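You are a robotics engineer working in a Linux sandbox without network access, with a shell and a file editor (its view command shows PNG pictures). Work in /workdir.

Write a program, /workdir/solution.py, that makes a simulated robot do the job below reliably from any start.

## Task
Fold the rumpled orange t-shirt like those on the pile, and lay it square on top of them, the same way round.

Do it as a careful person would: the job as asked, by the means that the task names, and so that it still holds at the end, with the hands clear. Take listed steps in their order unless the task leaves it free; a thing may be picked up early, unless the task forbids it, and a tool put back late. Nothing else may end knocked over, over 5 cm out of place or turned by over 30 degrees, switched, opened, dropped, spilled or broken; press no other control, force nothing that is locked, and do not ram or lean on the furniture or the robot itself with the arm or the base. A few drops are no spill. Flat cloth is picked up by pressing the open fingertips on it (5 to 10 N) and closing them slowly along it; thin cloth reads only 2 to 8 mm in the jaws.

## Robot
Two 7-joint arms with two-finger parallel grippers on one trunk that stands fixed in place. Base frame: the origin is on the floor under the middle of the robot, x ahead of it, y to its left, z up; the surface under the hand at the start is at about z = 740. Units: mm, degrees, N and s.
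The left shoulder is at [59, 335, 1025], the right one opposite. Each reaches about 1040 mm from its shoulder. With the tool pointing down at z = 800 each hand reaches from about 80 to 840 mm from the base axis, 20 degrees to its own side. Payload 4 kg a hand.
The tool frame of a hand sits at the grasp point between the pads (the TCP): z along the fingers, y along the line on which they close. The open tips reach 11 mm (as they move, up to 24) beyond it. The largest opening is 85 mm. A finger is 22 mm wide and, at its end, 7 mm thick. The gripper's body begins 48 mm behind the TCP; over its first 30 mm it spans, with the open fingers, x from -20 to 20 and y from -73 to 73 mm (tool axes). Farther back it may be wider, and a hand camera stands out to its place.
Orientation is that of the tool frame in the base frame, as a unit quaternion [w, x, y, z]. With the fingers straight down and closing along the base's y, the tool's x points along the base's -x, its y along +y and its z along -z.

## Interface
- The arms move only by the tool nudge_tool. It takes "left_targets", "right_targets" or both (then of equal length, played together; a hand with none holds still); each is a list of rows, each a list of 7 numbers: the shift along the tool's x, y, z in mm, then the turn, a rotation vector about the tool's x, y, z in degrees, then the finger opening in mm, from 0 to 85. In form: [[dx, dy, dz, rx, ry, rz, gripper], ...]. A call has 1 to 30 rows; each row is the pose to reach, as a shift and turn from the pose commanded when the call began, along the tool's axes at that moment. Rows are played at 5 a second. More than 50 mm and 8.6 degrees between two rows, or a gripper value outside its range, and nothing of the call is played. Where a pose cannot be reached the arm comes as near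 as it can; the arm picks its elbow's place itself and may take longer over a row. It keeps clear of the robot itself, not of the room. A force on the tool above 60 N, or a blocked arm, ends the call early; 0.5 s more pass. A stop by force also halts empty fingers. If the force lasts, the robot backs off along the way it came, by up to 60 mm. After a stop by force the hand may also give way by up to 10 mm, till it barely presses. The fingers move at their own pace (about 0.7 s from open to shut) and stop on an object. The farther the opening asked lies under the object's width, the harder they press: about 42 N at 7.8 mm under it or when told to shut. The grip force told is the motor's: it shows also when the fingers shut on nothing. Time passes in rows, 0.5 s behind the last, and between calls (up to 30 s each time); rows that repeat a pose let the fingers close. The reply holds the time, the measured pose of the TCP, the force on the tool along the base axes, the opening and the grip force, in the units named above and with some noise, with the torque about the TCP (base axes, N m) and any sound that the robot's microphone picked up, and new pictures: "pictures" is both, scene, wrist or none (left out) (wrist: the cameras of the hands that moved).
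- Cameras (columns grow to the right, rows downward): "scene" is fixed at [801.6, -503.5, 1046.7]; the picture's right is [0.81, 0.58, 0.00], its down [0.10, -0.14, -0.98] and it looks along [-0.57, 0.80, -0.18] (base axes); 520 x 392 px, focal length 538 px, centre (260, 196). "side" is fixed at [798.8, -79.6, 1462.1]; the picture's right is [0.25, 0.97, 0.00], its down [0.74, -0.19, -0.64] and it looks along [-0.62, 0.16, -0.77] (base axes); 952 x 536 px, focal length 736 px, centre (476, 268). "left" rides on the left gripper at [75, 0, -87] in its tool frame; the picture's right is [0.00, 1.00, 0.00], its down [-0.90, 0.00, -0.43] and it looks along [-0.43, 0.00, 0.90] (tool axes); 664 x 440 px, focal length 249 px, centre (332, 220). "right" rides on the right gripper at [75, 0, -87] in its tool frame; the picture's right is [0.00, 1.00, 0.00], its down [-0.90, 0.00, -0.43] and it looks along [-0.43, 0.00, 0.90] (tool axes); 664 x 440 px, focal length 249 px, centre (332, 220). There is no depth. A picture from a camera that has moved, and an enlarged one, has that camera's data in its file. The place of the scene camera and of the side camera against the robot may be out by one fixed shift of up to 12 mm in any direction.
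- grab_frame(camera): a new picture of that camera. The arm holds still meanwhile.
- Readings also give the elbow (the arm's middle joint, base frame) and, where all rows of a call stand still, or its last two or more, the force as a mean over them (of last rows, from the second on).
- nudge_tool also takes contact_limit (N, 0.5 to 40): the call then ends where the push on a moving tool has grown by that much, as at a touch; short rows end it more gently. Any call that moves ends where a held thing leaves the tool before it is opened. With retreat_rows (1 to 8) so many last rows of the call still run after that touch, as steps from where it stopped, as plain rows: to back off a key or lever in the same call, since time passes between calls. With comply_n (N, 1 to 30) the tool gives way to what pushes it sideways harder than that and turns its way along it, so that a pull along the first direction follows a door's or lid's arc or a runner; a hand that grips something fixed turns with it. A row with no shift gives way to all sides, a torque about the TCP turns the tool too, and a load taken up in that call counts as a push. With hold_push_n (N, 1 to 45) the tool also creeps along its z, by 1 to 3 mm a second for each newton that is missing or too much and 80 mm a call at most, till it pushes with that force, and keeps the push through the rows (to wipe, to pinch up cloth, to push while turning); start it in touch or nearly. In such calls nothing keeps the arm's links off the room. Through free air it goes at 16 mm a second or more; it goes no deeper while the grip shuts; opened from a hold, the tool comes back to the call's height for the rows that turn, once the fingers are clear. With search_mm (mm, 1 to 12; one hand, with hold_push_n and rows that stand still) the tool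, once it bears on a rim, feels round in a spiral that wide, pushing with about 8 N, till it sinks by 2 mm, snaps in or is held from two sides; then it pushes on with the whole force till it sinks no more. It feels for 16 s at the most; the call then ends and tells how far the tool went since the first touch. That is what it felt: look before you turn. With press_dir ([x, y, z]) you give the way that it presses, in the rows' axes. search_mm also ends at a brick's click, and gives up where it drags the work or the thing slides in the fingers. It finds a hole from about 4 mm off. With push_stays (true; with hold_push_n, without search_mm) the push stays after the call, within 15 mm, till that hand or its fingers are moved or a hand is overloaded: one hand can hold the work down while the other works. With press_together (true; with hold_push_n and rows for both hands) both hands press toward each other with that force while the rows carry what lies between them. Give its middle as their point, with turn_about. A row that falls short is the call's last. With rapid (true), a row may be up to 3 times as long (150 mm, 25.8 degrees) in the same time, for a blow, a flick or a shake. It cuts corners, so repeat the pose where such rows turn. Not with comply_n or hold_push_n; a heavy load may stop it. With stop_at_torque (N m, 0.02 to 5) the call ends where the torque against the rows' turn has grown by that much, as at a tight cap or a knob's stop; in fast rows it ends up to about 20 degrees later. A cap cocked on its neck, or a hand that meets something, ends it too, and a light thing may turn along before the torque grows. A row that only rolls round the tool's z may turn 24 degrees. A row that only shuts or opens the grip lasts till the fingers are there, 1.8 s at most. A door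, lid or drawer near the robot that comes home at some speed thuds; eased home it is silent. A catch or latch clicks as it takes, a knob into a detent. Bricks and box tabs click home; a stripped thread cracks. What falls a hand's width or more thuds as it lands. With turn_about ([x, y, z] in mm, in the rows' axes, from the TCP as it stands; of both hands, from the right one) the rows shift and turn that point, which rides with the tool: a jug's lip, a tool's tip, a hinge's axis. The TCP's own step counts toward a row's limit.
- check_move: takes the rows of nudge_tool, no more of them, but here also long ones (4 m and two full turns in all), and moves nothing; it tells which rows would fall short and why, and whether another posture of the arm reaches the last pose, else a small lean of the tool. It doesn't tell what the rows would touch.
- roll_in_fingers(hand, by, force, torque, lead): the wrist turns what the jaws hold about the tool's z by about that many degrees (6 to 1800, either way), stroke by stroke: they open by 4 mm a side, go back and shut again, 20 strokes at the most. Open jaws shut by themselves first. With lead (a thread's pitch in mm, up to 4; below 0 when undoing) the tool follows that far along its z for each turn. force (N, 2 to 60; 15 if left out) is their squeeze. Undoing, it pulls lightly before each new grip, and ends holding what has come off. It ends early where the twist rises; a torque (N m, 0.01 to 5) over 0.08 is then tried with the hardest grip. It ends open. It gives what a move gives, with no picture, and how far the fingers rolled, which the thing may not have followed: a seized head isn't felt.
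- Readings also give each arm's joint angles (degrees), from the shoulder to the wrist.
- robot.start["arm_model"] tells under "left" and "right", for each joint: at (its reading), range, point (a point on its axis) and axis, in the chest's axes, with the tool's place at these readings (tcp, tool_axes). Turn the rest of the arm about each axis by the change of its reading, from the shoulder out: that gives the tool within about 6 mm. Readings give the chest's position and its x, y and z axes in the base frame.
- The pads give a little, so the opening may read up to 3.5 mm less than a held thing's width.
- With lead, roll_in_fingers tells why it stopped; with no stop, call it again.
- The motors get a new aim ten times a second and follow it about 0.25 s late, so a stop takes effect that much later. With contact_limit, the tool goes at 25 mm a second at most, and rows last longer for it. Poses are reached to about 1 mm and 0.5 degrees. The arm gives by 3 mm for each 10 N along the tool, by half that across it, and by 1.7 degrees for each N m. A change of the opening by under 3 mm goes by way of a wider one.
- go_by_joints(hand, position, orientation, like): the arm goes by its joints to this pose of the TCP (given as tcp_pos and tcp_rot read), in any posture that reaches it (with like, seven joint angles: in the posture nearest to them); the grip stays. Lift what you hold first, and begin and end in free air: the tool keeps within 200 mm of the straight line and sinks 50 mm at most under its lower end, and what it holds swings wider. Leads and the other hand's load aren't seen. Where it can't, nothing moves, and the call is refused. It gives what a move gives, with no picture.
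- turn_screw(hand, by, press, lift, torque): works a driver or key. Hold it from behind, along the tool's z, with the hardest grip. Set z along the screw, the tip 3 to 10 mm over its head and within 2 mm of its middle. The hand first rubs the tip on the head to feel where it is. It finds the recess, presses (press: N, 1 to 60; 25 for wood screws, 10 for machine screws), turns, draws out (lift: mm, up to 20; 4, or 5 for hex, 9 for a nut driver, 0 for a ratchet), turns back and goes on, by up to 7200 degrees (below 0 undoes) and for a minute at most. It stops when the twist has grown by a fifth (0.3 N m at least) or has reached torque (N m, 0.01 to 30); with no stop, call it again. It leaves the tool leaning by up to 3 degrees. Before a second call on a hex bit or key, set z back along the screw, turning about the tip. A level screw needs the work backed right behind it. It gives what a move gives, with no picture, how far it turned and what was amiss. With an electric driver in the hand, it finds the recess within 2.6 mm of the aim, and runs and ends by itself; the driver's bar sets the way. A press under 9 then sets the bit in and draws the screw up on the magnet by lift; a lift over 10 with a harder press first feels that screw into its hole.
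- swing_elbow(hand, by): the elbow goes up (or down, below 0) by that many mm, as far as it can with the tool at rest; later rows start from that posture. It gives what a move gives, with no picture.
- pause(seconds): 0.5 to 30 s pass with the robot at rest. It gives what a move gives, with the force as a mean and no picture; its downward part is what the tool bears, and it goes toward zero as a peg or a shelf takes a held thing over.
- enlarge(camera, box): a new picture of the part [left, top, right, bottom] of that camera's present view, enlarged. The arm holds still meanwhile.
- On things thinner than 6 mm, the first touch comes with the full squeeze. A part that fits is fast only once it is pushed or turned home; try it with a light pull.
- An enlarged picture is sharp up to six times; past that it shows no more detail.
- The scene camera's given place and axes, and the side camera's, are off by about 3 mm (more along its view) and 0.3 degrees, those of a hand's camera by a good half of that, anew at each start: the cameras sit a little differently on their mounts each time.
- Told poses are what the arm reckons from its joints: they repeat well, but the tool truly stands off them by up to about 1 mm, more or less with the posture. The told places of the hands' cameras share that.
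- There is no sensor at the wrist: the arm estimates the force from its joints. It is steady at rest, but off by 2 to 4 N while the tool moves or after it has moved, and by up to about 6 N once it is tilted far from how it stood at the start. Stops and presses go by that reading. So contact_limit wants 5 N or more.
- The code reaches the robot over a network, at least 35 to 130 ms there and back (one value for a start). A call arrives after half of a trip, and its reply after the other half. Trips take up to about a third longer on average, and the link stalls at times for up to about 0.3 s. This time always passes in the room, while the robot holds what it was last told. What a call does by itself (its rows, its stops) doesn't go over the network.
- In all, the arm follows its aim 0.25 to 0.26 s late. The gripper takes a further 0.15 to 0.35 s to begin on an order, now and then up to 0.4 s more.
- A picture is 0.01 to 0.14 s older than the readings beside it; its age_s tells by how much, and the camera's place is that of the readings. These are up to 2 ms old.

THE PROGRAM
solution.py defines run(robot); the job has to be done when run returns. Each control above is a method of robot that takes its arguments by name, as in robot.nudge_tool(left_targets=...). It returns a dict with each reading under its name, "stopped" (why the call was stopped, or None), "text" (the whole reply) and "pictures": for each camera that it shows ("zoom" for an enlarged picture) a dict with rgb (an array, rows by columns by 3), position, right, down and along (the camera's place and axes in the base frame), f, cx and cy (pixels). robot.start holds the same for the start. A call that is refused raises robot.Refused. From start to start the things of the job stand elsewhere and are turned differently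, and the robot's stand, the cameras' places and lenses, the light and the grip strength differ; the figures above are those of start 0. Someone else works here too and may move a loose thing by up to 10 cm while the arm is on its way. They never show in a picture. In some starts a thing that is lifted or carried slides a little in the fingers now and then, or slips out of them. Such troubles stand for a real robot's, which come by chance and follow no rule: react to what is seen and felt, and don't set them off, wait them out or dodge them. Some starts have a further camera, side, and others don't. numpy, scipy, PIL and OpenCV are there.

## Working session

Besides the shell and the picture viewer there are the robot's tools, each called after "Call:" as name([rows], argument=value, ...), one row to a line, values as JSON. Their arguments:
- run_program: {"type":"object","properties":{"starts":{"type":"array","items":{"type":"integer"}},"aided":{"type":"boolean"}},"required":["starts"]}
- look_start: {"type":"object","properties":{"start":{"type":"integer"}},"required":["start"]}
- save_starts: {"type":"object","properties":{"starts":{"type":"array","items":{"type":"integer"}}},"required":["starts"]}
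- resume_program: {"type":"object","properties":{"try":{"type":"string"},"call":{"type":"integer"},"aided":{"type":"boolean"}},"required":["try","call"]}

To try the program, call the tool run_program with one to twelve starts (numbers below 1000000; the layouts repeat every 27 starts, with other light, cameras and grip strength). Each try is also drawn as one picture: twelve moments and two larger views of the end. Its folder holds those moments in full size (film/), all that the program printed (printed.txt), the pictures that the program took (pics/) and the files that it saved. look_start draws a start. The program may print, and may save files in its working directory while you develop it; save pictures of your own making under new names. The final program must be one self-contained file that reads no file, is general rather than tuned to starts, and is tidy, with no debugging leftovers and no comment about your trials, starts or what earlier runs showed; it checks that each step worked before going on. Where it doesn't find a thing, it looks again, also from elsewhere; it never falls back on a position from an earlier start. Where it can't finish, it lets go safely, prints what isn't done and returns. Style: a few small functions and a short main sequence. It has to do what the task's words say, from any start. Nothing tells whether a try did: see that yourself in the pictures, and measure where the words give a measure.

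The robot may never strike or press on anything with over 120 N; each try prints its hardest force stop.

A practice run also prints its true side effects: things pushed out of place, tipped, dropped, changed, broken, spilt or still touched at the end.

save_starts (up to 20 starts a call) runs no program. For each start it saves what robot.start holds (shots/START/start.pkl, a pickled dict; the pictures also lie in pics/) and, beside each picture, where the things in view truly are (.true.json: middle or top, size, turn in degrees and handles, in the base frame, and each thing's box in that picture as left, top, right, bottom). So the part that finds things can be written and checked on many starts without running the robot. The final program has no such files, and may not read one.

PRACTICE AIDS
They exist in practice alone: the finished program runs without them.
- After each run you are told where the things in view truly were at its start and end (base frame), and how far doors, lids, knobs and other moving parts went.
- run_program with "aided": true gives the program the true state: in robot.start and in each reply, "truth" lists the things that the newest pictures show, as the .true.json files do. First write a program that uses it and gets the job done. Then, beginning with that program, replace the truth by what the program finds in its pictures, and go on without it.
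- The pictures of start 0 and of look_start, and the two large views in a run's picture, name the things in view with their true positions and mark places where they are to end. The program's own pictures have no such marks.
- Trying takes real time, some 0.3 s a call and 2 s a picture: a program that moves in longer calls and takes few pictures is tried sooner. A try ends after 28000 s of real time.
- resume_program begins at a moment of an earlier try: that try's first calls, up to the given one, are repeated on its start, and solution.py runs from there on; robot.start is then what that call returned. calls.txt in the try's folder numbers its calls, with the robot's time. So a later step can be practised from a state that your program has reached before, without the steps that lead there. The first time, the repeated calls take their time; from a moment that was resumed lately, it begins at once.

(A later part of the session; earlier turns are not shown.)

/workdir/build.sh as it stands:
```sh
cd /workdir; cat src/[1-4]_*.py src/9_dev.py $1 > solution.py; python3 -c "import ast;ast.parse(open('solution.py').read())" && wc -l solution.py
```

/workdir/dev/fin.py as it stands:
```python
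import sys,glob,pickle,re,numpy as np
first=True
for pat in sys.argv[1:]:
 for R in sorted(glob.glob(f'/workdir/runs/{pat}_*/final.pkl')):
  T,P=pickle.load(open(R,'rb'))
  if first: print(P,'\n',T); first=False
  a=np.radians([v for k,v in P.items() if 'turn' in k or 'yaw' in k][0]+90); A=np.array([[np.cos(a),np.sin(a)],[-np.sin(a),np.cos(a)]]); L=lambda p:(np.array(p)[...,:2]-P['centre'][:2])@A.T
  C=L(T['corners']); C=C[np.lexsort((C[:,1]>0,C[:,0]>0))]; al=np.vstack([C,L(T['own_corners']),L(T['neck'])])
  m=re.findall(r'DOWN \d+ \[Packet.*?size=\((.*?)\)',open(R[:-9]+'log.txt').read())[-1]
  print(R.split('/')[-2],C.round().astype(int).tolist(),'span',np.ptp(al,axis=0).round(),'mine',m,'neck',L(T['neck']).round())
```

```bash
cd /workdir && cat src/3_bench.py src/4_job.py src/9_dev.py
```

```text
# ---------------------------------------------------------------- the workplace

class Bench:
    """What is known of the table: the pile, the free place to work on, and the shirt as last seen."""

    def __init__(self, arms):
        self.arms = arms
        self.middle = np.array([540.0, 50.0])
        self.pile = self.pile_top = self.shirt = self.printed = None
        self.carried_to_pile = False
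        self.misses = 0

    def viewpoint(self, hand, y):
        return np.array([self.middle[0] - 70, y + 160 * SIDE[hand], TABLE + 490, 0, 14, 0, 85])

    def aside(self, hand):
        """The waypoint at which an idle hand is out of the other's way."""
        y = SIDE[hand] * max(380, 540 + SIDE[hand] * self.middle[1])
        return dict(xy=(450, y), z=TABLE + 440, yaw=0, tilt=(0, 0))

    def reach(self, hand, **goal):
        self.arms.rise_to({h: goal if h == hand else self.aside(h) for h in HANDS})

    def feel(self, hand, place, yaw, start):
        """Lower the open fingertips gently from a height till they bear; returns how high they then are."""
        self.reach(hand, xy=place, z=start + 90, yaw=yaw, tilt=(0, 0), grip=60)
        self.arms.move({hand: [dict(z=start)]})
        self.arms.move({hand: [dict(z=TABLE)]}, step=4.5, contact_limit=5)
        return self.arms.pose(hand)[2] + 5

    def pictures(self, y):
        """Raise both hands over the line y and take a picture with each."""
        poses = {h: self.viewpoint(h, y) for h in HANDS}
        self.arms.rise_to({h: waypoint(poses[h]) for h in HANDS})
        for hand in filter(self.arms.is_wound_up, HANDS):
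            self.arms.unwind(hand, poses[hand])
        return [self.arms.picture(hand) for hand in HANDS]

    def survey(self):
        """Find the pile and choose where to spread the shirt."""
        for hand in HANDS:
            self.arms.unwind(hand, self.viewpoint(hand, 50 + 60 * SIDE[hand]))
        for y in (120, 300, -200):
            pictures = self.pictures(y)
            cloth, printed = cloth_and_print(pictures, TABLE + 25)
            folded = [p for p in find_packets(cloth, printed) if p.fullness > 0.85 and p.size.min() > 150]
            note("survey", find_packets(cloth, printed))  #dev
            if folded:
                break
        else:
            raise Setback("no pile of folded shirts was found")
        self.pile = max(folded, key=lambda packet: packet.fullness)
        self.pile_top = self.feel(nearer_hand(self.pile.origin), self.pile.origin, 0, TABLE + 130)
        pictures = self.pictures(0)
        views = [top_view(picture, TABLE) for picture in pictures]
        cloth = morph(cloth_and_print(pictures, TABLE)[0], cv2.MORPH_OPEN, 20)
        edge = near_edge(views, cloth)
        right, left = free_lane(views, edge, cloth, self.pile)
        spare = max(0.0, (left - right) / 2 - 330)
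        self.middle = np.array([max(edge + 20, 280) + BODY_LENGTH / 2,
                                np.clip(0, (left + right) / 2 - spare, (left + right) / 2 + spare)])
        note("bench", edge, right, left, self.middle, self.pile, self.pile_top)  #dev

    def look(self, height=6):
        """Find the loose shirt and its print, and follow the pile if that has been moved."""
        for y in (self.middle[1], self.pile.origin[1] - 100, self.middle[1] - 150):
            pictures = self.pictures(y)
            for packet in find_packets(*cloth_and_print(pictures, TABLE + 25)):
                same_size = distance(packet.size, self.pile.size) < 20
                if same_size and packet.fullness > 0.85 and distance(packet.origin, self.pile.origin) < 130:
                    self.pile.origin, self.pile.angle = packet.origin, packet.angle
            cloth, printed = cloth_and_print(pictures, TABLE + height)
            lumps, _ = ndimage.label(morph(cloth & ~self.pile.covers(GRID, 15), cv2.MORPH_OPEN, 6))
            self.shirt = lumps == 1 + np.argmax(np.bincount(lumps.ravel(), minlength=2)[1:])
            self.printed = printed & self.shirt
            if area(self.shirt) > 20000:
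                dev_look(self, pictures, self.shirt, self.printed, height)  #dev
                return
        raise Setback("the shirt was not found")

    def look_down_on(self, place, z):
        """Measure the folded shirt near a place from straight above, with its rim at height z."""
        hand = nearer_hand(place)
        self.reach(hand, xy=place - (80, 0), z=TABLE + 400, yaw=0, tilt=(10, 0), grip=85)
        picture = self.arms.picture(hand)
        found = [p for p in find_packets(*cloth_and_print([picture], z)) if distance(p.origin, place) < 130]
        dev_down(picture, self.pile, place, found, z)  #dev
        if not found:
            raise Setback("a folded shirt is no longer where it was")
        return found[0]


# ---------------------------------------------------------------- handling cloth

def pinch(bench, places, yaws, bite=36, follow=(0, 0)):
    """Press the open fingertips on the cloth and shut them; a hand without a place stands aside.

    After each miss the fingers take a wider bite.
    """
    arms, opening = bench.arms, bite + 10 * min(bench.misses, 3)
    above, touching = {h: bench.aside(h) for h in HANDS}, {}
    for hand, place in places.items():
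        floor = bench.pile_top + 10 if bench.pile.covers(place, 30) else TABLE
        tilt = within_reach(hand, np.array([*place, floor, 0, 0, 0, 0]), along=direction(yaws[hand]))[4:6]
        above[hand], touching[hand] = (dict(xy=place - np.radians(tilt) * up, z=floor + up + np.linalg.norm(tilt) / 6,
                                            yaw=yaws[hand], tilt=tilt, grip=opening) for up in (100, 8))
    arms.move({h: [above[h]] for h in HANDS}, step=70, rapid=True)
    arms.move({h: [touching[h]] for h in places})
    arms.move({h: [{}] * 3 + [dict(xy=arms.place(h) + np.multiply(follow, (opening - g) / 2), grip=g) for g in (18, 0)]
               for h in places}, hold_push_n=7)
    bench.misses = bench.misses + 1 if len(arms.holding()) < len(places) else 0
    if bench.misses:
        raise Missed("the fingers shut on nothing")


def let_go(arms, away=(0, 0)):
    """Open the shut hands and draw them off, up and by `away`. Returns the places where they let go."""
    places = {h: arms.place(h) for h in HANDS if arms.grip[h] == 0}
    if places:
        arms.move({h: [dict(grip=32)] for h in places})
        arms.move({h: [dict(xy=places[h] + away, z=arms.pose(h)[2] + up) for up in (35, 78)] for h in places})
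    return list(places.values())


def abreast(frame, width, stations):
    """Waypoints for the hands side by side, through (ahead, height) stations of a frame."""
    return {h: [dict(xy=frame.at(ahead, SIDE[h] * width / 2), z=TABLE + up, yaw=frame.angle, tilt=(0, 0))
                for ahead, up in stations] for h in HANDS}


def stretch(arms, most):
    """Draw the hands apart till the cloth between them is taut; returns how far apart they are."""
    left, right = (arms.place(h) for h in HANDS)
    arms.move({h: [dict(xy=(left + right + SIDE[h] * most * unit(left - right)) / 2)] for h in HANDS},
              step=10, contact_limit=5)
    if len(arms.holding()) < 2:
        raise Setback("the shirt slipped from a hand")
    return distance(*(arms.place(h) for h in HANDS))


def lift_and_lay(bench, left, right, angle, travel):
    """Hang the shirt from two places, stretch it and trail it onto the table.

    The hands turn till they are abreast at `angle`, and lay it going ahead (travel 1) or back (-1).
    Returns the places where they let go.
    """
    arms = bench.arms
    start, width = wrapped(heading(left - right) - 90), distance(left, right)
    dev_mark(left, right)  #dev
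    pinch(bench, dict(left=left, right=right), dict(left=start, right=start))
    ways = {h: [] for h in HANDS}
    for share, up in ((0, 80), (0.3, 200), (0.55, 300), (0.8, 400), (1, 490)):
        frame = Frame((left + right) / 2 * (1 - share) + bench.middle * share, start + (angle - start) * share)
        for hand, way in abreast(frame, min(width - 25, 450), [(0, up)]).items():
            ways[hand] += way
    arms.move(ways)
    width = stretch(arms, 560) - 6
    note("width", width)  #dev
    stations = [(-285, 470), (-220, 390), (100, 70), (210, 60 if angle else 25)]
    arms.move(abreast(frame, min(width, 500), [(travel * ahead, up) for ahead, up in stations]))
    return let_go(arms)


def trail(bench, hand, side):
    """Hang the shirt from one hand and trail it aslant over the table, toward the left (1) or right (-1)."""
    line = Frame(bench.middle, 90 - 47 * SIDE[nearer_hand(bench.middle)])
    bench.arms.move({hand: [dict(z=max(TABLE + 200, bench.arms.pose(hand)[2]))] + [
        dict(xy=line.at(side * ahead), z=TABLE + up, yaw=0, tilt=(0, 0))
        for ahead, up in ((0, 610), (-260, 615), (-255, 570), (170, 125), (265, 30))]})
    return let_go(bench.arms)


def put_down(bench):
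    """After a setback: lay whatever is still held on the free table, let go and lift the hands.

    Returns the places where they let go.
    """
    arms, places = bench.arms, []
    for carry in (True, True, False):
        hands = [h for h in arms.holding() if carry and arms.pose(h)[2] > TABLE + 35]
        try:
            if len(hands) == 2:
                width = distance(*(arms.place(h) for h in HANDS)) - 10
                arms.move(abreast(Frame(bench.middle, 0), width, [(0, 300), (-100, 30)]))
            elif hands:
                idle, = set(HANDS) - set(hands)
                arms.move({idle: [dict(grip=32, z=max(arms.pose(idle)[2], TABLE + 200)), bench.aside(idle)]})
                places = trail(bench, hands[0], SIDE[hands[0]])
            places += let_go(arms)
            arms.rise_to({h: {} for h in HANDS})
            break
        except Setback as setback:
            print("While putting the shirt down:", setback)
    return places


# ---------------------------------------------------------------- the steps of the job

def hang_by_a_tip(bench, held):
    """Hang the shirt from the corner that sticks out farthest, and lay it out long."""
    hand, middle, corners = nearer_hand(bench.middle), GRID[bench.shirt].mean(0), find_corners(bench.shirt)
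    sticking_out = np.min([distance(corners, place) for place in held or [middle]], axis=0)
    place = corners[np.argmax(sticking_out * (distance(corners, SHOULDER[hand][:2]) < 880))]
    dev_mark(place)  #dev
    pinch(bench, {hand: place}, {hand: heading(place - middle) % 180 - 90})
    return trail(bench, hand, np.sign(place[1] - middle[1]))


def lay_by_corners(bench, held):
    """Lay the shirt by the corner that hung lowest and the held one that is farthest from it.

    From a sleeve, the hem's other side hangs lowest; from these two, the other sleeve.
    """
    corners = find_corners(bench.shirt)
    down = unit(GRID[bench.shirt].mean(0) - held[0]) if len(held) == 1 else [1, 0]
    lowest = farthest(corners, down)
    partner = max(held, key=lambda place: distance(place, lowest))
    right, left = sorted([lowest, corners[np.argmin(distance(corners, partner))]], key=lambda place: place[1])
    if distance(left, right) < 200:
        return hang_by_a_tip(bench, held)
    return lift_and_lay(bench, left, right, angle=0, travel=-1)


def lay_by_sleeves(bench, hem):
    """Lay an open shirt by its sleeves, so that its hem falls straight."""
    rim = outline(bench.shirt)
    rim = rim[abs(hem.local(rim)[:, 0] - hem.local(rim)[:, 0].max() + 90) < 20]
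    sleeves = [inside(bench.shirt, farthest(rim, side * hem.axes[1]), 16) for side in (1, -1)]
    right, left = sorted(sleeves, key=lambda place: place[1])
    return lift_and_lay(bench, left, right, angle=0, travel=-1)


def lay_by_hem(bench, hem, face_up):
    """Lay the shirt face down, collar first, by its hem; a half turn is made in two goes."""
    rim = outline(bench.shirt)
    rim = rim[hem.local(rim)[:, 0] < 100]
    corners = [inside(bench.shirt, farthest(rim, direction(hem.angle + turn)), 19) for turn in (-135, 135)]
    left, right = corners[::-1] if face_up else corners
    if abs(wrapped(heading(left - right) - 90)) < 108:
        return lift_and_lay(bench, left, right, angle=0, travel=1)
    return lift_and_lay(bench, right, left, angle=-90 * np.sign(bench.middle[1] or 1), travel=1)


def spread_out(bench):
    """Lift and lay the shirt till it lies flat, face down, its collar toward the robot."""
    held, done = [], []
    for _ in range(LAYS):
        bench.look()
        fit, hem = find_hem(bench.shirt)
        is_open = fit > 0.87 and area(bench.shirt) > 0.86 * BODY_WIDTH * BODY_LENGTH
        face_up = area(bench.printed) > 500 if is_open else abs(hem.angle) < 90
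        in_place = is_open and not face_up and abs(hem.angle) > 165
        note("hem", fit, hem, "area", area(bench.shirt), "print", area(bench.printed), is_open, face_up)  #dev
        if in_place and fit > 0.965 and (frame := flat_frame(bench.shirt, hem)):
            return frame
        try:
            if in_place and done[-1:] == ["hem"]:
                step, held = "sleeves", lay_by_sleeves(bench, hem)
            elif is_open or (fit > 0.87 and done[-1:] != ["hem"]):
                step, held = "hem", lay_by_hem(bench, hem, face_up)
            elif "tip" in done[-2:] and done[-1] != "hem":
                step, held = "corners", lay_by_corners(bench, held)
            else:
                step, held = "tip", hang_by_a_tip(bench, held)
            done.append(step)
        except Setback as setback:
            print("While spreading the shirt:", setback)
            was_lifted = any(bench.arms.pose(h)[2] > TABLE + 35 for h in bench.arms.holding())
            held = put_down(bench)
            held, done = (held, ["tip"]) if was_lifted and len(held) == 1 else ([], [])
    raise Setback("the shirt would not lie flat")


def fold_over(arms, shifts, heights, lean):
    """Swing each holding hand through the heights to a place that is its shift away, and let go."""
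    starts, toward = {h: arms.pose(h) for h in shifts}, unit(sum(shifts.values()))
    try:
        arms.move({h: [dict(xy=start[:2] + shifts[h] * (1 - np.cos(np.pi * t)) / 2, z=TABLE + up,
                            tilt=start[4:6] - toward * lean * t) for t, up in zip(SWING, heights)]
                   for h, start in starts.items()}, step=30)
    except Setback as slip:
        arms.move({h: [dict(xy=start[:2], z=TABLE + 25, tilt=start[4:6]) if h in arms.holding()
                       else dict(z=TABLE + 110)] for h, start in starts.items()}, step=30)
        raise Missed(slip)
    let_go(arms, away=28 * toward)


def sweep_inward(arms, hand, frame, side, half):
    """Brush over a folded side from its crease, so that the sleeve and loose cloth lie down inward."""
    arms.move({hand: [dict(xy=frame.at(ahead, side * (half + out)), z=TABLE + up, tilt=(0, 0),
                           yaw=frame.angle + 90 * SIDE[hand])
                      for ahead, length, low in ((125, 85, 18), (310, 62, 21))
                      for out, up in ((30, 90), (30, 28), (-12, low), (-length, low), (-length - 10, 90))]}, step=25)


def fold_flap(bench, frame, side, part):
    """Fold the left (1) or right (-1) side onto the back by its "hem" or its "sleeve", if that sticks out."""
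    arms, half, outward = bench.arms, bench.pile.size[1] / 2 - 3, frame.turned(90 * side)
    inward = -direction(outward.angle + side * (5 if part == "hem" else -5))

    def handle():
        rim = frame.local(outline(bench.shirt)) * (1, side)
        if part == "sleeve":
            return farthest(rim[rim[:, 0] < BODY_LENGTH / 2], (-0.25, 1))
        return farthest(rim[abs(rim[:, 0] - farthest(rim, (1, 1))[0] + 30) < 4], (0, 1))
    ahead, edge = handle()
    if edge > half + 20:
        place = frame.at(ahead, side * (edge - 11))
        hand = nearer_hand(place)
        dev_mark(place)  #dev
        pinch(bench, {hand: place}, {hand: frame.angle}, follow=inward)
        flap = max(outward.local(arms.place(hand))[0] - half, 20)
        fold_over(arms, {hand: 2 * flap * inward}, 6 + 16 * SWING + 0.85 * flap * np.sin(np.pi * SWING), lean=30)
        if part == "sleeve":
            sweep_inward(arms, hand, frame, side, half)
        bench.look()
        note("edges", side, half, extents(bench.shirt, outward, -side * np.arange(50, 460, 50)).round(), dev_tips(frame))  #dev
    if handle()[1] > half + 20:
        raise Missed("a side did not stay folded")


def fold_in_half(bench, frame):
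    """Take the shoulders by their creases and roll them over onto the hem, low, so the sleeves stay in."""
    points, places = frame.local(GRID[bench.shirt]), {}
    neck, hem = points[:, 0].min(), extents(bench.shirt, frame, (-70, 70)).mean()
    edges = {h: extents(bench.shirt, frame.turned(90 * SIDE[h]), -SIDE[h] * (neck + np.arange(48, 440, 10)))
             for h in HANDS}
    if max(map(np.ptp, edges.values())) > 32 or abs(hem - neck - BODY_LENGTH) > 25:
        raise Setback("the sides are not folded straight")
    for hand in HANDS:
        lane = SIDE[hand] * (edges[hand][0] - 12)
        places[hand] = frame.at(points[abs(points[:, 1] - lane) < 4, 0].min() + 17, lane)
    dev_mark(*places.values())  #dev
    pinch(bench, places, {h: frame.angle + 90 * SIDE[h] for h in HANDS}, bite=42)
    middle = (edges["left"] - edges["right"]) / 2
    shifts = {h: np.array([neck + hem - 35 - 2 * frame.local(bench.arms.place(h))[0],
                           middle[-1] - middle[0] + 5 * SIDE[h]]) @ frame.axes for h in HANDS}
    fold_over(bench.arms, shifts, (35, 55, 62, 72, 90, 92, 58, 28), lean=15)
    bench.look(height=15)
    note("halved", dev_tips(frame))  #dev
    smooth(bench, fit_packet(bench.shirt, bench.printed), TABLE)


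def by_the_sides(packet, stations):
    """Waypoints at both sides of a packet, from (ahead, half spacing, z, lean, grip).

    The fingers close from above and below. They point inward, and as much ahead as the reach asks.
    A hand that has to lean more stays higher, for the sake of its lower finger.
    """
    ways = {hand: [] for hand in HANDS}
    for hand, side in SIDE.items():
        corner = np.append(packet.at(80, 70 * side), TABLE + 20) - SHOULDER[hand]
        yaws = packet.angle + side * np.arange(15, 50, 2)
        yaw = next((yaw for yaw in yaws if strain(1.02 * corner, 44 * direction(yaw - 90 * side)) < 1), yaws[-5])
        for ahead, half, z, lean, grip in stations:
            pose = np.array([*packet.at(ahead, half * side), z, yaw, *lean * direction(yaw - 90 * side), grip])
            pose[2] += (0.2 + grip / 150) * distance(within_reach(hand, pose)[4:6], pose[4:6])
            ways[hand].append(waypoint(pose))
    return ways


def lay_on_pile(bench, slack):
    """Slide a finger under each side of the packet by its open end, hang it and trail it onto the pile."""
    arms, top = bench.arms, bench.pile_top
    pile = bench.pile = bench.look_down_on(bench.pile.origin, top - 5)
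    packet = bench.look_down_on(GRID[bench.shirt].mean(0), TABLE + 12)
    note("print", area(bench.printed), packet.local(GRID[bench.printed].mean(0)))  #dev
    if not packet.is_like(pile, slack) or area(bench.printed) < 500 or dev_reject(0):
        raise Setback("the folded shirt is not like those on the pile")
    hold, half = packet.size[0] / 2 - 44, packet.collar_end / 2 - 7
    arms.move(by_the_sides(packet, [(hold, half + 50, TABLE + 250, 30, 60), (hold, half, TABLE + 110, 44, 60),
                                    (hold, half, TABLE + 40, 44, 60)]))
    arms.move(by_the_sides(packet, [(hold, half - inward, TABLE + 18, 44, 60) for inward in (0, 0, 42)]), step=8)
    arms.move(by_the_sides(packet, [(hold - 4, half - 32, TABLE + 16, 44, grip) for grip in (30, 0)]))
    if len(arms.holding(least=4)) < 2:
        draw_out(arms, packet, hold, half - 28, TABLE)
        raise Missed("the folded shirt was not caught")
    half -= 28
    arms.move(by_the_sides(packet, [(hold + ahead, half, z, 48, 0) for ahead, z in (
        (-10, TABLE + 70), (-70, TABLE + 180), (-150, top + 240))]), step=30)
    bench.carried_to_pile = True
    arms.move(by_the_sides(pile, [(hold - 215, half, top + up, 48, 0) for up in (240, 215)]), step=30)
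    arms.move(by_the_sides(pile, [(hold + ahead, half, top + up, 48, 0)
                                  for ahead, up in ((-170, 160), (-60, 60), (-4, 28))]), step=20)
    draw_out(arms, pile, hold, half, top)


def draw_out(arms, packet, hold, half, floor):
    """Let go of a packet's sides and slide the lower fingers out from under it."""
    arms.move({h: [dict(grip=30)] for h in HANDS})
    arms.move(by_the_sides(packet, [(hold - 20, half + 55, floor + 40, 48, 30),
                                    (hold - 40, half + 70, floor + 130, 44, 30)]), step=20)


def smooth(bench, packet, floor):
    """Feel how high a folded shirt is, stroke its collar out flat and pat it down."""
    arms, hand, (end, edge) = bench.arms, nearer_hand(packet.origin), packet.size / 2
    spots = [(ahead - end, side * (edge - 55)) for side in (1, -1) for ahead in (30, 80, 130, 180)]
    level = bench.feel(hand, packet.at(*spots[0]), packet.angle, floor + 40)
    note("level", level)  #dev
    stroke = [(end + ahead, 0, up) for ahead, up in ((-102, 55), (-92, 12), (-15, 12), (0, 55))]
    pats = [(*spot, up) for spot in spots[1:] for up in (48, 0, 0, 48)]
    arms.move({hand: [dict(xy=packet.at(ahead, left), z=level + up)
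                      for ahead, left, up in [(*spots[0], 48)] + stroke + pats]}, step=49)


def check_pile(bench):
    stacked = bench.look_down_on(bench.pile.origin, bench.pile_top + 15)
    overhang = abs(bench.pile.local(stacked.origin)) + (stacked.size - bench.pile.size) / 2
    note("result", overhang, stacked.size - bench.pile.size, stacked.fullness, stacked.angle - bench.pile.angle)  #dev
    dev_final(bench)  #dev
    askew = abs(wrapped(stacked.angle - bench.pile.angle))
    if overhang.max() > 20 or askew > 7 or not stacked.is_like(bench.pile, slack=2) or dev_reject(1):
        raise Setback("the shirt does not lie square on the pile")


def take_off_pile(bench):
    """Put the shirt back on the table, if it was left on the pile."""
    try:
        bench.look()
    except Setback:
        hand = nearer_hand(bench.pile.origin)
        pinch(bench, {hand: bench.pile.at(40)}, {hand: 0})
        trail(bench, hand, SIDE[hand])
    bench.carried_to_pile = False


def fold_and_stack(bench, slack):
    if bench.carried_to_pile:
        take_off_pile(bench)
    frame = spread_out(bench)
    for side in (-1, 1, -1, 1):
        for part in ("hem", "sleeve"):
            insist(fold_flap, bench, frame, side, part)
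    insist(fold_in_half, bench, frame)
    insist(lay_on_pile, bench, slack)
    smooth(bench, bench.pile, bench.pile_top)
    check_pile(bench)


def insist(step, bench, *arguments, **named):
    """Do a step; where it misses, look again and have another go."""
    for _ in range(3):
        try:
            return step(bench, *arguments, **named)
        except Missed as miss:
            print("Trying again:", miss)
            let_go(bench.arms)
            bench.look()
    raise Setback("the same step missed three times")


def run(robot):
    bench = Bench(Arms(robot))
    for attempt in range(ATTEMPTS):
        try:
            if bench.shirt is None:
                bench.survey()
            return fold_and_stack(bench, slack=3 * attempt)
        except Setback as setback:
            print("Setback:", setback)
            put_down(bench)
    print("Not done: the shirt does not lie neatly folded on the pile.")


import time, pickle, builtins, re
DEV = dict(t0=time.time(), k=0, im=None, truth=None, time=0, calls=0)
np.set_printoptions(precision=1, suppress=True, linewidth=200, legacy='1.25')
def note(*a):
    s = re.sub(r'(\d{2,}\.\d|\d\.\d{3})\d+', r'\1', ' '.join(map(str, a))).replace('array', '')
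    with open('log.txt', 'a') as f: builtins.print(f"[{DEV['time']:.0f}|{time.time()-DEV['t0']:.0f}|{DEV['calls']}]", s, file=f)
def print(*a): note('PRINT', *a); builtins.print(*[str(x)[:100] for x in a])
def dev_call(arms, tool, args):
    l = arms.reading; DEV['time'] = l['time']; DEV['calls'] += 1
    extra = [x for x in l['text'].split('\n') if not x.startswith(('left_', 'right_', 'time', 'chest', 'left joints', 'right joints'))]
    note(' .', tool[:5], [k for k in args if k in ('hold_push_n', 'contact_limit', 'rapid')] or '', extra or '', *[
        f"\n      {h[0]}: {arms.pose(h).round().astype(int)} F{l[h+'_wrist_force']} w{l[h+'_gripper_width']} g{l[h+'_gripper_force']} q{[round(q) for q in l[h+'_joint angles']]}" for h in HANDS])
def dev_picture(self, hand):
    r = self.robot.grab_frame(camera=hand); DEV['calls'] += 1
    for t in r.get('truth') or []:
        if t['name'] == 'orange t-shirt': DEV['truth'] = t
        elif 'folded' in t['name'] and t['centre'][2] > 765: DEV['pile'] = t
    return r['pictures'][hand]
Arms.picture = dev_picture
def dev_px(p): return int((DEV['y1'] - p[1]) / 2), int((DEV['x1'] - p[0]) / 2)
def dev_look(bench, pictures, shirt, printed, height):
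    DEV['k'] += 1; DEV['x1'], DEV['y1'] = bench.middle + [340, 380]
    G = np.stack(np.mgrid[0:660:2, 0:760:2], -1); G = np.array([DEV['x1'], DEV['y1']]) - G
    a, b = (colours_at(p, G, TABLE + height) for p in pictures)
    im = np.ascontiguousarray(np.nan_to_num(np.where(np.isnan(a), b, a)).clip(0, 255).astype('u1')[..., ::-1])
    im = cv2.convertScaleAbs(im, alpha=140 / max(1, np.median(im[..., 1])))
    T = DEV['truth']
    if T:
        for c, col in zip(T['own_corners'] + [T['neck']], [(255, 0, 0), (255, 200, 0), (0, 160, 0), (0, 255, 0), (255, 0, 255)]): cv2.circle(im, dev_px(c), 4, col, -1)
    cv2.putText(im, f"{DEV['k']} t{DEV['time']:.0f} c{DEV['calls']}", (4, 322), 0, .7, (0, 0, 0), 2)
    DEV['im'] = im; cv2.imwrite(f"o{DEV['k']:02d}.png", im)
    pickle.dump(dict(shirt=np.packbits(shirt), printed=np.packbits(printed), truth=T, middle=bench.middle, calls=DEV['calls']), open(f"o{DEV['k']:02d}.pkl", 'wb'))
    note('LOOK', DEV['k'], T and {k: T[k] for k in ('lies_open', 'top_z')})
def dev_mark(*pts):
    for p, col in zip(pts, [(0, 255, 255), (0, 0, 255)]): cv2.drawMarker(DEV['im'], dev_px(p), col, cv2.MARKER_CROSS, 16, 2)
    cv2.imwrite(f"o{DEV['k']:02d}.png", DEV['im'])
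def dev_down(picture, packet, place, found, z):
    DEV['k'] += 1; o = place + [165, 190]
    im = np.ascontiguousarray(np.nan_to_num(colours_at(picture, o - np.stack(np.mgrid[0:330, 0:380], -1), z)).clip(0, 255).astype('u1')[..., ::-1])
    im = cv2.convertScaleAbs(im, alpha=140 / max(1, np.percentile(im[..., 1], 75)))
    for p, col in [(packet, (255, 0, 0))] + [(f, (0, 255, 0)) for f in found]:
        cv2.polylines(im, [np.int32([(o - p.at(a * p.size[0] / 2, b * p.size[1] / 2))[::-1] for a, b in ((1, 1), (1, -1), (-1, -1), (-1, 1))])], True, col, 1)
    cv2.putText(im, f"{DEV['k']} t{DEV['time']:.0f} c{DEV['calls']}", (4, 322), 0, .7, (0, 0, 0), 2)
    cv2.imwrite(f"o{DEV['k']:02d}.png", im); note('DOWN', DEV['k'], found, DEV['truth'] and {k: v for k, v in DEV['truth'].items() if k not in ('name', 'box')})

def dev_final(bench):
    r = bench.arms.robot; p = r.start['pictures'].get('scene') or r.grab_frame(camera='scene')['pictures']['scene']
    c = np.append(bench.pile.origin, 785) - p['position']; d = c @ p['along']
    u, v, s = p['cx'] + p['f'] * c @ p['right'] / d, p['cy'] + p['f'] * c @ p['down'] / d, p['f'] * 180 / d
    H, W = p['rgb'].shape[:2]; box = [int(max(0, u - s)), int(max(0, v - s * .6)), int(min(W, u + s)), int(min(H, v + s * .6))]
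    if DEV['truth']: pickle.dump((DEV['truth'], DEV.get('pile')), open('final.pkl', 'wb'))
    if d > 100 and box[2] - box[0] > 30 and box[3] - box[1] > 20:
        cv2.imwrite('side.png', r.enlarge(camera='scene', box=box)['pictures']['zoom']['rgb'][..., ::-1])
def variant(robot):
    k = int(abs(robot.start['left_tcp_pos'][0]) * 10 + abs(robot.start['right_tcp_pos'][1]) * 10)
    a, b = k % 2, k // 2 % 2
    DEV['reject'] = [a] if FORCE else []
    DEV['low'] = (19, 22)[a]
    note('VARIANT', a, b)
FORCE = False
def dev_tips(frame):
    T = DEV['truth']
    return T and frame.local(np.array(T['own_corners'] + [T['neck']])[:, :2]).round().astype(int).tolist()
def dev_reject(k):
    if k in DEV['reject']: DEV['reject'] = []; note('FORCED'); return True
def guarded(f):
    def g(robot):
        variant(robot)
        try: f(robot)
        except Exception as e:
            import traceback; note('CRASH', traceback.format_exc()); builtins.print('CRASH', repr(e)[:80])
    return g
run = guarded(run)
```

```bash
cd /workdir && ls runs | tail -14; ls runs/050_start57 runs/050_start57/film; python3 dev/fin.py 050; tail -n 75 runs/050_start57/log.txt | cut -c1-260
```

```text
049_start71
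049_start74
050_start54
050_start55
050_start57
050_start59
050_start62
050_start64
050_start66
050_start67
050_start69
050_start70
050_start72
050_start73
runs/050_start57:
calls.txt
film
film.png
final.pkl
log.txt
o01.pkl
o01.png
o02.pkl
o02.png
o03.pkl
o03.png
o04.pkl
o04.png
o05.pkl
o05.png
o06.pkl
o06.png
o07.pkl
o07.png
o08.pkl
o08.png
o09.pkl
o09.png
o10.pkl
o10.png
o11.png
o12.png
o13.png
pics
printed.txt
side.png
solution.py

runs/050_start57/film:
00_0s.png
01_23s.png
02_44s.png
03_73s.png
04_91s.png
05_110s.png
06_131s.png
07_161s.png
08_194s.png
09_244s.png
10_288s.png
11_329s.png
{'name': 'folded orange t-shirt', 'centre': [468.0, 375.0, 771.0], 'size': [215.0, 244.0, 21.0], 'yaw': -104.0, 'tilt': 0, 'foot_top_z': [761.0, 781.0]} 
 {'name': 'orange t-shirt', 'centre': [461.0, 382.0, 795.0], 'corners': [[340.0, 307.0, 787.0], [560.0, 258.0, 790.0], [596.0, 446.0, 789.0], [388.0, 501.0, 794.0]], 'top_z': 813.0, 'own_corners': [[592.0, 373.0, 800.0], [566.0, 306.0, 795.0], [430.0, 383.0, 787.0], [441.0, 413.0, 788.0]], 'lies_open': 0.27, 'neck': [563.0, 362.0, 792.0]}
050_start54 [[-108, -97], [-108, 103], [118, -91], [107, 100]] span [229. 200.] mine [236.1, 205.6] neck [95. 10.]
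050_start55 [[-113, -104], [-115, 100], [122, -107], [123, 90]] span [238. 207.] mine [236.3, 216.3] neck [93. -3.]
050_start57 [[-103, -100], [-65, 109], [118, -103], [116, 88]] span [229. 212.] mine [240.6, 209.8] neck [124. -16.]
050_start59 [[-109, -105], [-115, 105], [118, -94], [112, 107]] span [233. 212.] mine [233.5, 207.5] neck [92. 19.]
050_start64 [[-119, -96], [-114, 110], [124, -109], [115, 100]] span [243. 219.] mine [243.8, 218.4] neck [ 83. -10.]
050_start67 [[-102, -96], [-92, 111], [120, -92], [114, 91]] span [222. 207.] mine [230.9, 204.5] neck [103.   4.]
050_start69 [[-95, -84], [-71, 126], [115, -94], [135, 68]] span [230. 221.] mine [240.9, 217.9] neck [110.  -2.]
050_start70 [[-118, -90], [-101, 126], [121, -94], [119, 103]] span [239. 220.] mine [242.9, 220.7] neck [89.  7.]
050_start72 [[-117, -101], [-112, 114], [108, -100], [113, 96]] span [229. 215.] mine [240.1, 213.8] neck [86.  6.]
050_start73 [[-121, -89], [-103, 116], [117, -98], [118, 84]] span [241. 214.] mine [240.3, 206.1] neck [92.  0.]
[253|1021|106]  . go_by   
      l: [ 446  361 1230    0   14    0   85] F[-0.8, -2.0, 1.0] w85.1 g0.1 q[-38, 3, -34, 68, 1, 96, 4] 
      r: [ 446   41 1229    0   17    4   85] F[2.5, -1.7, 0.2] w85.1 g0.0 q[54, 24, 9, 40, 6, 102, -45]
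[253|1023|108] LOOK 10 {'lies_open': 0.29, 'top_z': 779.0}
[253|1023|108] halved [[471, 40], [478, -48], [343, 19], [334, 48], [459, 16]]
[257|1025|109]  . nudge ['rapid']  
      l: [546 250 871   3   0   0  60] F[0.8, -1.7, 1.2] w60.1 g0.1 q[-10, 37, -31, 90, 21, 59, -29] 
      r: [ 449 -379 1180    0    0    0   85] F[3.9, 0.0, 2.2] w85.1 g0.0 q[8, 12, 22, 64, -5, 104, 12]
[258|1026|110]  . nudge   
      l: [545 250 780   3   0   0  60] F[-1.1, -1.6, 1.4] w60.1 g0.1 q[-8, 45, -28, 95, 26, 47, -34] 
      r: [ 449 -379 1180    0    0    0   85] F[2.2, 1.0, -0.3] w85.1 g0.1 q[8, 12, 22, 64, -5, 104, 12]
[261|1047|111]  . nudge ['contact_limit'] ["stopped in row 9 (left hand): the force on the tool changed by as much as was asked; the commanded pose now lies on the row's line, as far along as the tool got"] 
      l: [547 251 745   3   0   0  60] F[-0.1, -0.8, 4.3] w60.1 g0.3 q[-6, 48, -25, 96, 28, 42, -35] 
      r: [ 449 -379 1180    0    0    0   85] F[2.6, -0.7, 0.2] w85.1 g0.1 q[8, 12, 22, 64, -5, 104, 12]
[261|1047|111] level 749.6
[268|1082|112]  . nudge   
      l: [548 150 796   3   0   0  60] F[-1.0, -2.5, 1.1] w60.1 g0.1 q[4, 46, -27, 88, 24, 52, -42] 
      r: [ 449 -379 1180    0    0    0   85] F[3.3, 0.0, 0.9] w85.1 g0.0 q[8, 12, 22, 64, -5, 104, 12]
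[273|1106|113]  . nudge   
      l: [699 153 797   2   0   0  60] F[-0.7, -2.8, 2.0] w60.1 g0.1 q[7, 63, -25, 48, 23, 73, -28] 
      r: [ 449 -379 1180    0    0    0   85] F[3.8, 0.3, -1.2] w85.1 g0.1 q[8, 12, 22, 64, -5, 104, 12]
[277|1108|114]  . nudge ['rapid']  
      l: [ 460  626 1141    0   10    0   85] F[-1.8, -2.3, -0.4] w85.1 g0.1 q[-60, 23, -32, 60, 7, 92, 31] 
      r: [ 449 -381 1180    0    0    0   85] F[0.8, -1.7, -0.2] w85.1 g0.1 q[8, 12, 22, 64, -5, 104, 13]
[277|1109|115] DOWN 11 [Packet(origin=([540. , 626.9]), angle=-14.8, size=([228.6, 203.8]), collar_end=202.2, fullness=0.912, jut=2.450)] {'centre': [623.0, 208.0, 751.0], 'corners': [[516.0, 300.0, 752.0], [523.0, 98.0, 746.0], [757.0, 102.0, 742.0], [749.0, 
[280|1111|116]  . nudge ['rapid']  
      l: [ 551  206 1141    0   10    0   85] F[-1.6, -4.2, 0.4] w85.1 g0.1 q[-6, 23, -39, 61, 19, 91, -27] 
      r: [ 450 -380 1180    0    0    0   85] F[3.3, 0.2, 0.5] w85.1 g0.1 q[9, 12, 22, 64, -4, 104, 12]
[280|1111|117] DOWN 12 [Packet(origin=([632.4, 204.4]), angle=2.068, size=([237.1, 216.7]), collar_end=210.2, fullness=0.953, jut=1.204)] {'centre': [623.0, 208.0, 751.0], 'corners': [[516.0, 300.0, 752.0], [523.0, 98.0, 746.0], [757.0, 102.0, 742.0], [749.0, 
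[280|1111|117] print 5412.0 [-62.1  18.9]
[285|1114|118]  . nudge   
      l: [705 302 780  17  13 -42  60] F[-0.2, -1.7, 0.8] w60.5 g0.1 q[-38, 71, -45, 68, -2, 51, 4] 
      r: [711 108 780 -13  10  43  60] F[2.5, -2.0, 0.8] w60.5 g0.0 q[17, 65, -6, 61, -52, 42, 5]
[288|1123|119]  . nudge   
      l: [705 264 760  17  13 -42  60] F[-2.1, 1.3, 6.4] w60.7 g0.8 q[-35, 72, -46, 71, -1, 45, 1] 
      r: [709 150 760 -13  10  43  60] F[-0.3, -4.0, 6.4] w60.5 g0.6 q[22, 68, -4, 56, -54, 40, 3]
[291|1151|120]  . nudge   
      l: [700 272 754  17  13 -43   0] F[-1.3, -2.5, 1.4] w6.4 g33.8 q[-37, 73, -46, 71, -1, 45, 3] 
      r: [705 142 755 -13  10  43   0] F[-2.1, -1.7, 1.6] w7.7 g23.0 q[20, 68, -5, 58, -54, 39, 6]
[294|1187|121]  . nudge   
      l: [ 555  272 1021   17   14  -46    0] F[-0.3, -1.0, -1.1] w6.4 g34.3 q[-60, 41, -63, 92, -13, 57, -3] 
      r: [ 560  131 1020  -13   11   46    0] F[0.5, -2.0, 0.8] w7.7 g22.7 q[22, 31, -6, 86, -52, 41, -6]
[299|1229|122]  . nudge   
      l: [423 731 998  32  28 -34   0] F[-0.4, -2.1, 1.4] w6.4 g33.7 q[-88, 57, -53, 53, -1, 94, 17] 
      r: [ 386  595 1005  -55   35   51    0] F[1.2, -0.9, 0.3] w7.3 g22.3 q[89, 73, 68, 28, -51, 34, -124]
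[303|1265|123]  . nudge   
      l: [625 677 808  33  25 -41   0] F[-0.5, -3.1, 1.7] w6.4 g34.0 q[-62, 81, -47, 32, 0, 86, 13] 
      r: [589 539 813 -56  41  54   0] F[-0.7, -0.3, -0.1] w7.3 g21.6 q[68, 87, 37, 27, -57, 5, -91]
[305|1274|124]  . nudge   
      l: [625 677 808  33  25 -41  30] F[-0.1, -2.7, 1.8] w30.4 g0.2 q[-62, 81, -47, 32, 0, 86, 13] 
      r: [589 539 813 -56  41  53  30] F[-1.6, -0.1, 1.2] w30.4 g0.1 q[69, 88, 44, 26, -58, 7, -97]
[307|1280|125]  . nudge   
      l: [610 753 915  32  27 -29  30] F[-1.1, -2.7, 2.4] w30.4 g0.1 q[-62, 72, -45, 22, 2, 93, 13] 
      r: [538 483 915 -56  37  32  30] F[0.3, 1.7, 2.5] w30.4 g0.1 q[78, 75, 65, 28, -49, 44, -113]
[312|1282|126]  . nudge ['rapid']  
      l: [470 694 912 -15   0   0  60] F[-1.5, -1.9, -0.4] w60.5 g0.1 q[-63, 44, -43, 73, 30, 74, 35] 
      r: [ 452 -381 1178    0    0    0   30] F[1.3, 0.1, -0.9] w30.4 g0.1 q[29, 16, 55, 65, -14, 106, 21]
[313|1283|127]  . nudge   
      l: [471 693 821 -15   0   0  60] F[-0.7, -2.6, -0.1] w60.5 g0.0 q[-62, 50, -40, 80, 34, 62, 31] 
      r: [ 452 -381 1178    0    0    0   30] F[2.3, 0.6, -0.3] w30.4 g0.1 q[29, 16, 55, 65, -14, 106, 21]
[316|1295|128]  . nudge ['contact_limit'] ["stopped in row 11 (left hand): the force on the tool changed by as much as was asked; the commanded pose now lies on the row's line, as far along as the tool got"] 
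      l: [471 694 785 -15   0   0  60] F[-3.0, -3.2, 2.3] w60.7 g0.8 q[-62, 53, -38, 82, 36, 58, 30] 
      r: [ 452 -381 1178    0    0    0   30] F[2.0, -0.6, -0.6] w30.4 g0.1 q[29, 16, 55, 65, -14, 106, 21]
[316|1295|128] level 790.1
[322|1320|129]  . nudge   
      l: [445 602 837 -15   0   0  60] F[-0.9, -2.9, 0.2] w60.5 g0.1 q[-61, 41, -42, 96, 32, 55, 22] 
      r: [ 452 -381 1178    0    0    0   30] F[0.8, -1.7, 0.2] w30.4 g0.1 q[29, 16, 54, 65, -14, 106, 21]
[326|1335|130]  . nudge   
      l: [592 565 837 -15   0   0  60] F[-1.9, -2.7, -0.2] w60.5 g0.0 q[-42, 52, -38, 70, 32, 68, 18] 
      r: [ 452 -381 1178    0    0    0   30] F[4.3, -1.8, -0.7] w30.4 g0.1 q[29, 16, 54, 65, -14, 106, 21]
[329|1337|131]  . nudge ['rapid']  
      l: [ 461  626 1140    0   10    0   85] F[-0.9, -2.9, 0.7] w85.1 g0.0 q[-66, 26, -46, 60, 14, 92, 26] 
      r: [ 449 -381 1180    0    0    0   30] F[2.8, 0.0, -1.4] w30.4 g0.1 q[30, 15, 54, 65, -13, 106, 20]
[329|1338|132] DOWN 13 [Packet(origin=([548.4, 620.1]), angle=-15.5, size=([240.6, 209.8]), collar_end=206.3, fullness=0.886, jut=6.052)] {'centre': [551.0, 619.0, 794.0], 'corners': [[418.0, 555.0, 794.0], [633.0, 502.0, 780.0], [674.0, 689.0, 789.0], [502.0,
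[329|1338|132] result [15.8  7.4] [12.  6.] 0.886 -0.734
```

```bash
cd /workdir && cat dev/mkres.py dev/exp.sh dev/ed.py dev/ends.py; cat /tmp/one.py
```

```text
# writes dev/_benches.py: bench data of earlier runs, for resumed experiments
import glob,re
out=[]
for R in sorted(glob.glob('/workdir/runs/0*')):
    try: L=open(R+'/log.txt').read()
    except FileNotFoundError: continue
    m=re.search(r'bench \S+ \S+ \S+ \[(.*?)\] Packet\(origin=\(\[(.*?)\]\), angle=(\S+), size=\(\[\s*([\d.]+)\s*,\s*([\d.]+)\s*\]\), fullness=([\d.]+).*?\) (\S+)',L)
    if m and int(R.split('/')[-1][:3])>=17: out.append(([float(v) for v in m[1].split()],[float(v) for v in m[2].split(',')],*map(float,m.groups()[2:]),[int(t) for t in re.findall(r'\[(\d+)\|\d+\|\d+\] (?:LOOK|DOWN)',L)]))
open('/workdir/dev/_benches.py','w').write(f'''
BENCHES={out!r}
def resumed(robot):
    bench=Bench(Arms(robot)); y=np.mean([bench.arms.place(h)[1] for h in HANDS]); DEV['time']=t=robot.start['time']
    b=min(BENCHES,key=lambda b:min(30,abs(b[0][1]-y))+20*min(abs(t-u) for u in b[-1]))
    bench.middle=np.array(b[0]); bench.pile=Packet(np.array(b[1]),b[2],np.array(b[3:5]),b[5],0); bench.pile_top=b[6]; note('resumed',b)
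    return bench
''')
cd /workdir; cat dev/_benches.py dev/x0.py dev/x1.py dev/x2.py > /tmp/x.py
printf '@guarded\ndef run(robot):\n    bench=resumed(robot); bench.look(); frame=strip_frame(bench)\n    %s\n' "$1" >> /tmp/x.py; sh build.sh /tmp/x.py
import re,glob
def sub(old,new,count=1):
    hits=[p for p in glob.glob('/workdir/src/*.py') if old in open(p).read()]
    assert len(hits)==1,(old,hits); s=open(hits[0]).read(); assert count==0 or s.count(old)==count,(old,s.count(old))
    open(hits[0],'w').write(s.replace(old,new))
def put(name,text):
    """replace the def `name` (top level or method) by text"""
    for p in sorted(glob.glob('/workdir/src/[1-4]*.py')):
        s=open(p).read(); m=re.search(r'^( *)def %s\(.*\n(?:\1 +.*\n|\n(?=\n*\1 +\S))*'%name,s,re.M)
        if m: open(p,'w').write(s[:m.start()]+(text.lstrip('\n') if text else '')+(s[m.end():] if text else s[m.end():].lstrip('\n'))); return
    raise KeyError(name)
# strip, packet on table, packet on pile
import sys,glob,re,cv2,numpy as np
sc=float(sys.argv[1]); per=int(sys.argv[2]); rows=[]
for pat in sys.argv[3:]:
  for R in sorted(glob.glob('/workdir/runs/'+pat),key=lambda r:int(r.split('start')[1])):
    L=open(R+'/log.txt').read(); i=L.rfind('edges')
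    if i<0: continue
    ks=[re.findall(r'LOOK (\d+)',L[:i])[-1]]+(re.findall(r'DOWN (\d+)',L[i:])[1:])[-2:]
    ims=[cv2.resize(cv2.imread(f'{R}/o{int(k):02d}.png')[15:315,45:335],None,fx=sc,fy=sc,interpolation=cv2.INTER_AREA) for k in ks]
    ims+=[ims[0]*0]*(3-len(ims)); cv2.putText(ims[0],R.split('start')[1],(2,14),0,.5,(0,255,255),2); rows.append(np.hstack(ims))
while len(rows)%per: rows.append(rows[0]*0)
cv2.imwrite('/workdir/v/a.png',np.vstack([np.hstack(rows[i:i+per]) for i in range(0,len(rows),per)]))
ATTEMPTS=1
```

```bash
cd /workdir && python3 - <<'E'
import cv2,numpy as np
rows=[]
for s in (57,69,67,73):
    R=f'runs/050_start{s}'
    import glob
    o=sorted(glob.glob(R+'/o??.png'))[-3:]
    ims=[cv2.imread(p) for p in o]
    sd=cv2.imread(R+'/side.png')
    sd=cv2.resize(sd,(480,330)) if sd is not None else np.zeros((330,480,3),'u1')
    rows.append(np.hstack(ims+[sd]))
cv2.imwrite('v/a.png',cv2.resize(np.vstack(rows),None,fx=.8,fy=.8,interpolation=cv2.INTER_AREA))
E
grep -n -A40 'DOWN 1[0-9]' runs/050_start69/log.txt | grep -v DOWN| sed -n 4,40p | cut -c1-150
```

```text
271-[247|911|105] print 6316.0 [-80.1  -1.8]
272-[253|915|106]  . nudge   
273-      l: [ 840 -262  790   30   35  -41   60] F[1.4, 0.8, -0.7] w60.4 g0.1 q[26, 87, -44, 23, 31, 24, -62] 
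274-      r: [ 803 -442  780  -30   22   38   60] F[-0.5, -1.6, -0.9] w60.0 g0.1 q[-37, 81, -47, 35, 2, 67, -2]
275-[255|928|107]  . nudge   
276-      l: [ 828 -303  770   30   40  -43   60] F[1.3, 3.7, 1.9] w60.4 g0.1 q[31, 89, -36, 24, 32, 13, -70] 
277-      r: [ 809 -405  759  -30   22   38   60] F[-1.2, -3.6, 4.1] w60.8 g0.1 q[-35, 81, -45, 39, 1, 61, -4]
278-[259|960|108]  . nudge   
279-      l: [ 827 -293  758   31   38  -42    0] F[0.3, 0.3, 0.4] w7.2 g20.7 q[29, 90, -43, 24, 38, 16, -70] 
280-      r: [ 804 -412  755  -30   22   38    0] F[-1.6, -1.1, -0.6] w7.2 g15.4 q[-36, 82, -46, 40, 1, 61, -2]
281-[262|993|109]  . nudge   
282-      l: [ 682 -261 1019   30   24  -41    0] F[-0.1, 1.6, -1.4] w7.2 g20.8 q[21, 56, -46, 51, 31, 37, -82] 
283-      r: [ 658 -389 1019  -30   24   42    0] F[-1.6, -0.8, -1.1] w7.2 g15.7 q[-57, 50, -58, 73, -6, 61, -11]
284-[267|1048|110]  . nudge   
285-      l: [400 101 997  40  30 -37   0] F[0.9, 0.3, -0.7] w7.2 g21.1 q[-75, 22, -105, 138, 22, 4, -84] 
286-      r: [458 -17 996  10  -9  47   0] F[-0.4, -0.8, -1.7] w7.2 g15.6 q[-30, 46, -69, 97, -6, 48, -11]
287-[271|1107|111]  . nudge   
288-      l: [592 193 807  40  31 -36   0] F[-0.5, -0.1, -0.9] w7.2 g20.8 q[-39, 55, -46, 120, 40, -10, -65] 
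289-      r: [648  75 809  11  -9  47   0] F[-2.0, -1.6, -0.6] w7.2 g15.7 q[-3, 76, -52, 54, 3, 55, -4]
290-[273|1121|112]  . nudge   
291-      l: [592 193 807  40  31 -36  30] F[-0.3, 0.1, -1.2] w30.0 g0.0 q[-39, 55, -46, 120, 40, -10, -65] 
292-      r: [648  75 809  11  -9  47  30] F[-0.7, -1.6, -1.6] w30.4 g0.2 q[-3, 76, -52, 54, 3, 55, -4]
293-[276|1130|113]  . nudge   
294-      l: [531 240 911  40  29 -33  30] F[0.4, 0.0, -0.6] w30.0 g0.1 q[-62, 46, -73, 123, 37, 13, -67] 
295-      r: [645  -3 910  10  -8  43  30] F[-1.4, -0.8, -1.8] w30.0 g0.1 q[-10, 64, -53, 56, 3, 66, -8]
296-[279|1133|114]  . nudge ['rapid']  
297-      l: [462 111 911  25   0   0  60] F[0.8, 0.6, -0.2] w62.0 g1.8 q[-7, 39, -59, 93, 36, 69, -85] 
298-      r: [ 448 -870 1183    0   13  -18   30] F[-1.1, 1.4, 0.4] w30.0 g0.0 q[-64, 41, -43, 27, 34, 96, 45]
299-[280|1134|115]  . nudge   
300-      l: [462 110 822  25   0   0  60] F[2.0, 0.8, 0.1] w60.4 g0.1 q[-4, 46, -54, 100, 44, 58, -92] 
301-      r: [ 449 -870 1182    0   13  -18   30] F[-1.9, 1.8, -0.3] w30.0 g0.1 q[-64, 41, -43, 27, 34, 96, 45]
302-[283|1149|116]  . nudge ['contact_limit'] ["stopped in row 11 (left hand): the force on the tool changed by as much as was asked; the commanded po
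303-      l: [462 110 785  25   0   0  60] F[0.6, 0.8, 1.6] w60.4 g0.6 q[-2, 49, -50, 101, 47, 53, -94] 
304-      r: [ 449 -870 1182    0   13  -18   30] F[-1.4, 1.9, 0.3] w30.0 g0.1 q[-64, 41, -43, 27, 34, 96, 45]
305-[283|1149|116] level 790.1
306-[291|1199|117]  . nudge   
307-      l: [503  27 838  25   0   0  60] F[0.2, 0.6, 0.3] w60.4 g0.0 q[7, 52, -52, 82, 42, 67, -90] [ WARN:0@0.034] global loadsave.cpp:275 findDecoder imread_('runs/050_start67/side.png'): can't open/read file: check file path/integrity
```

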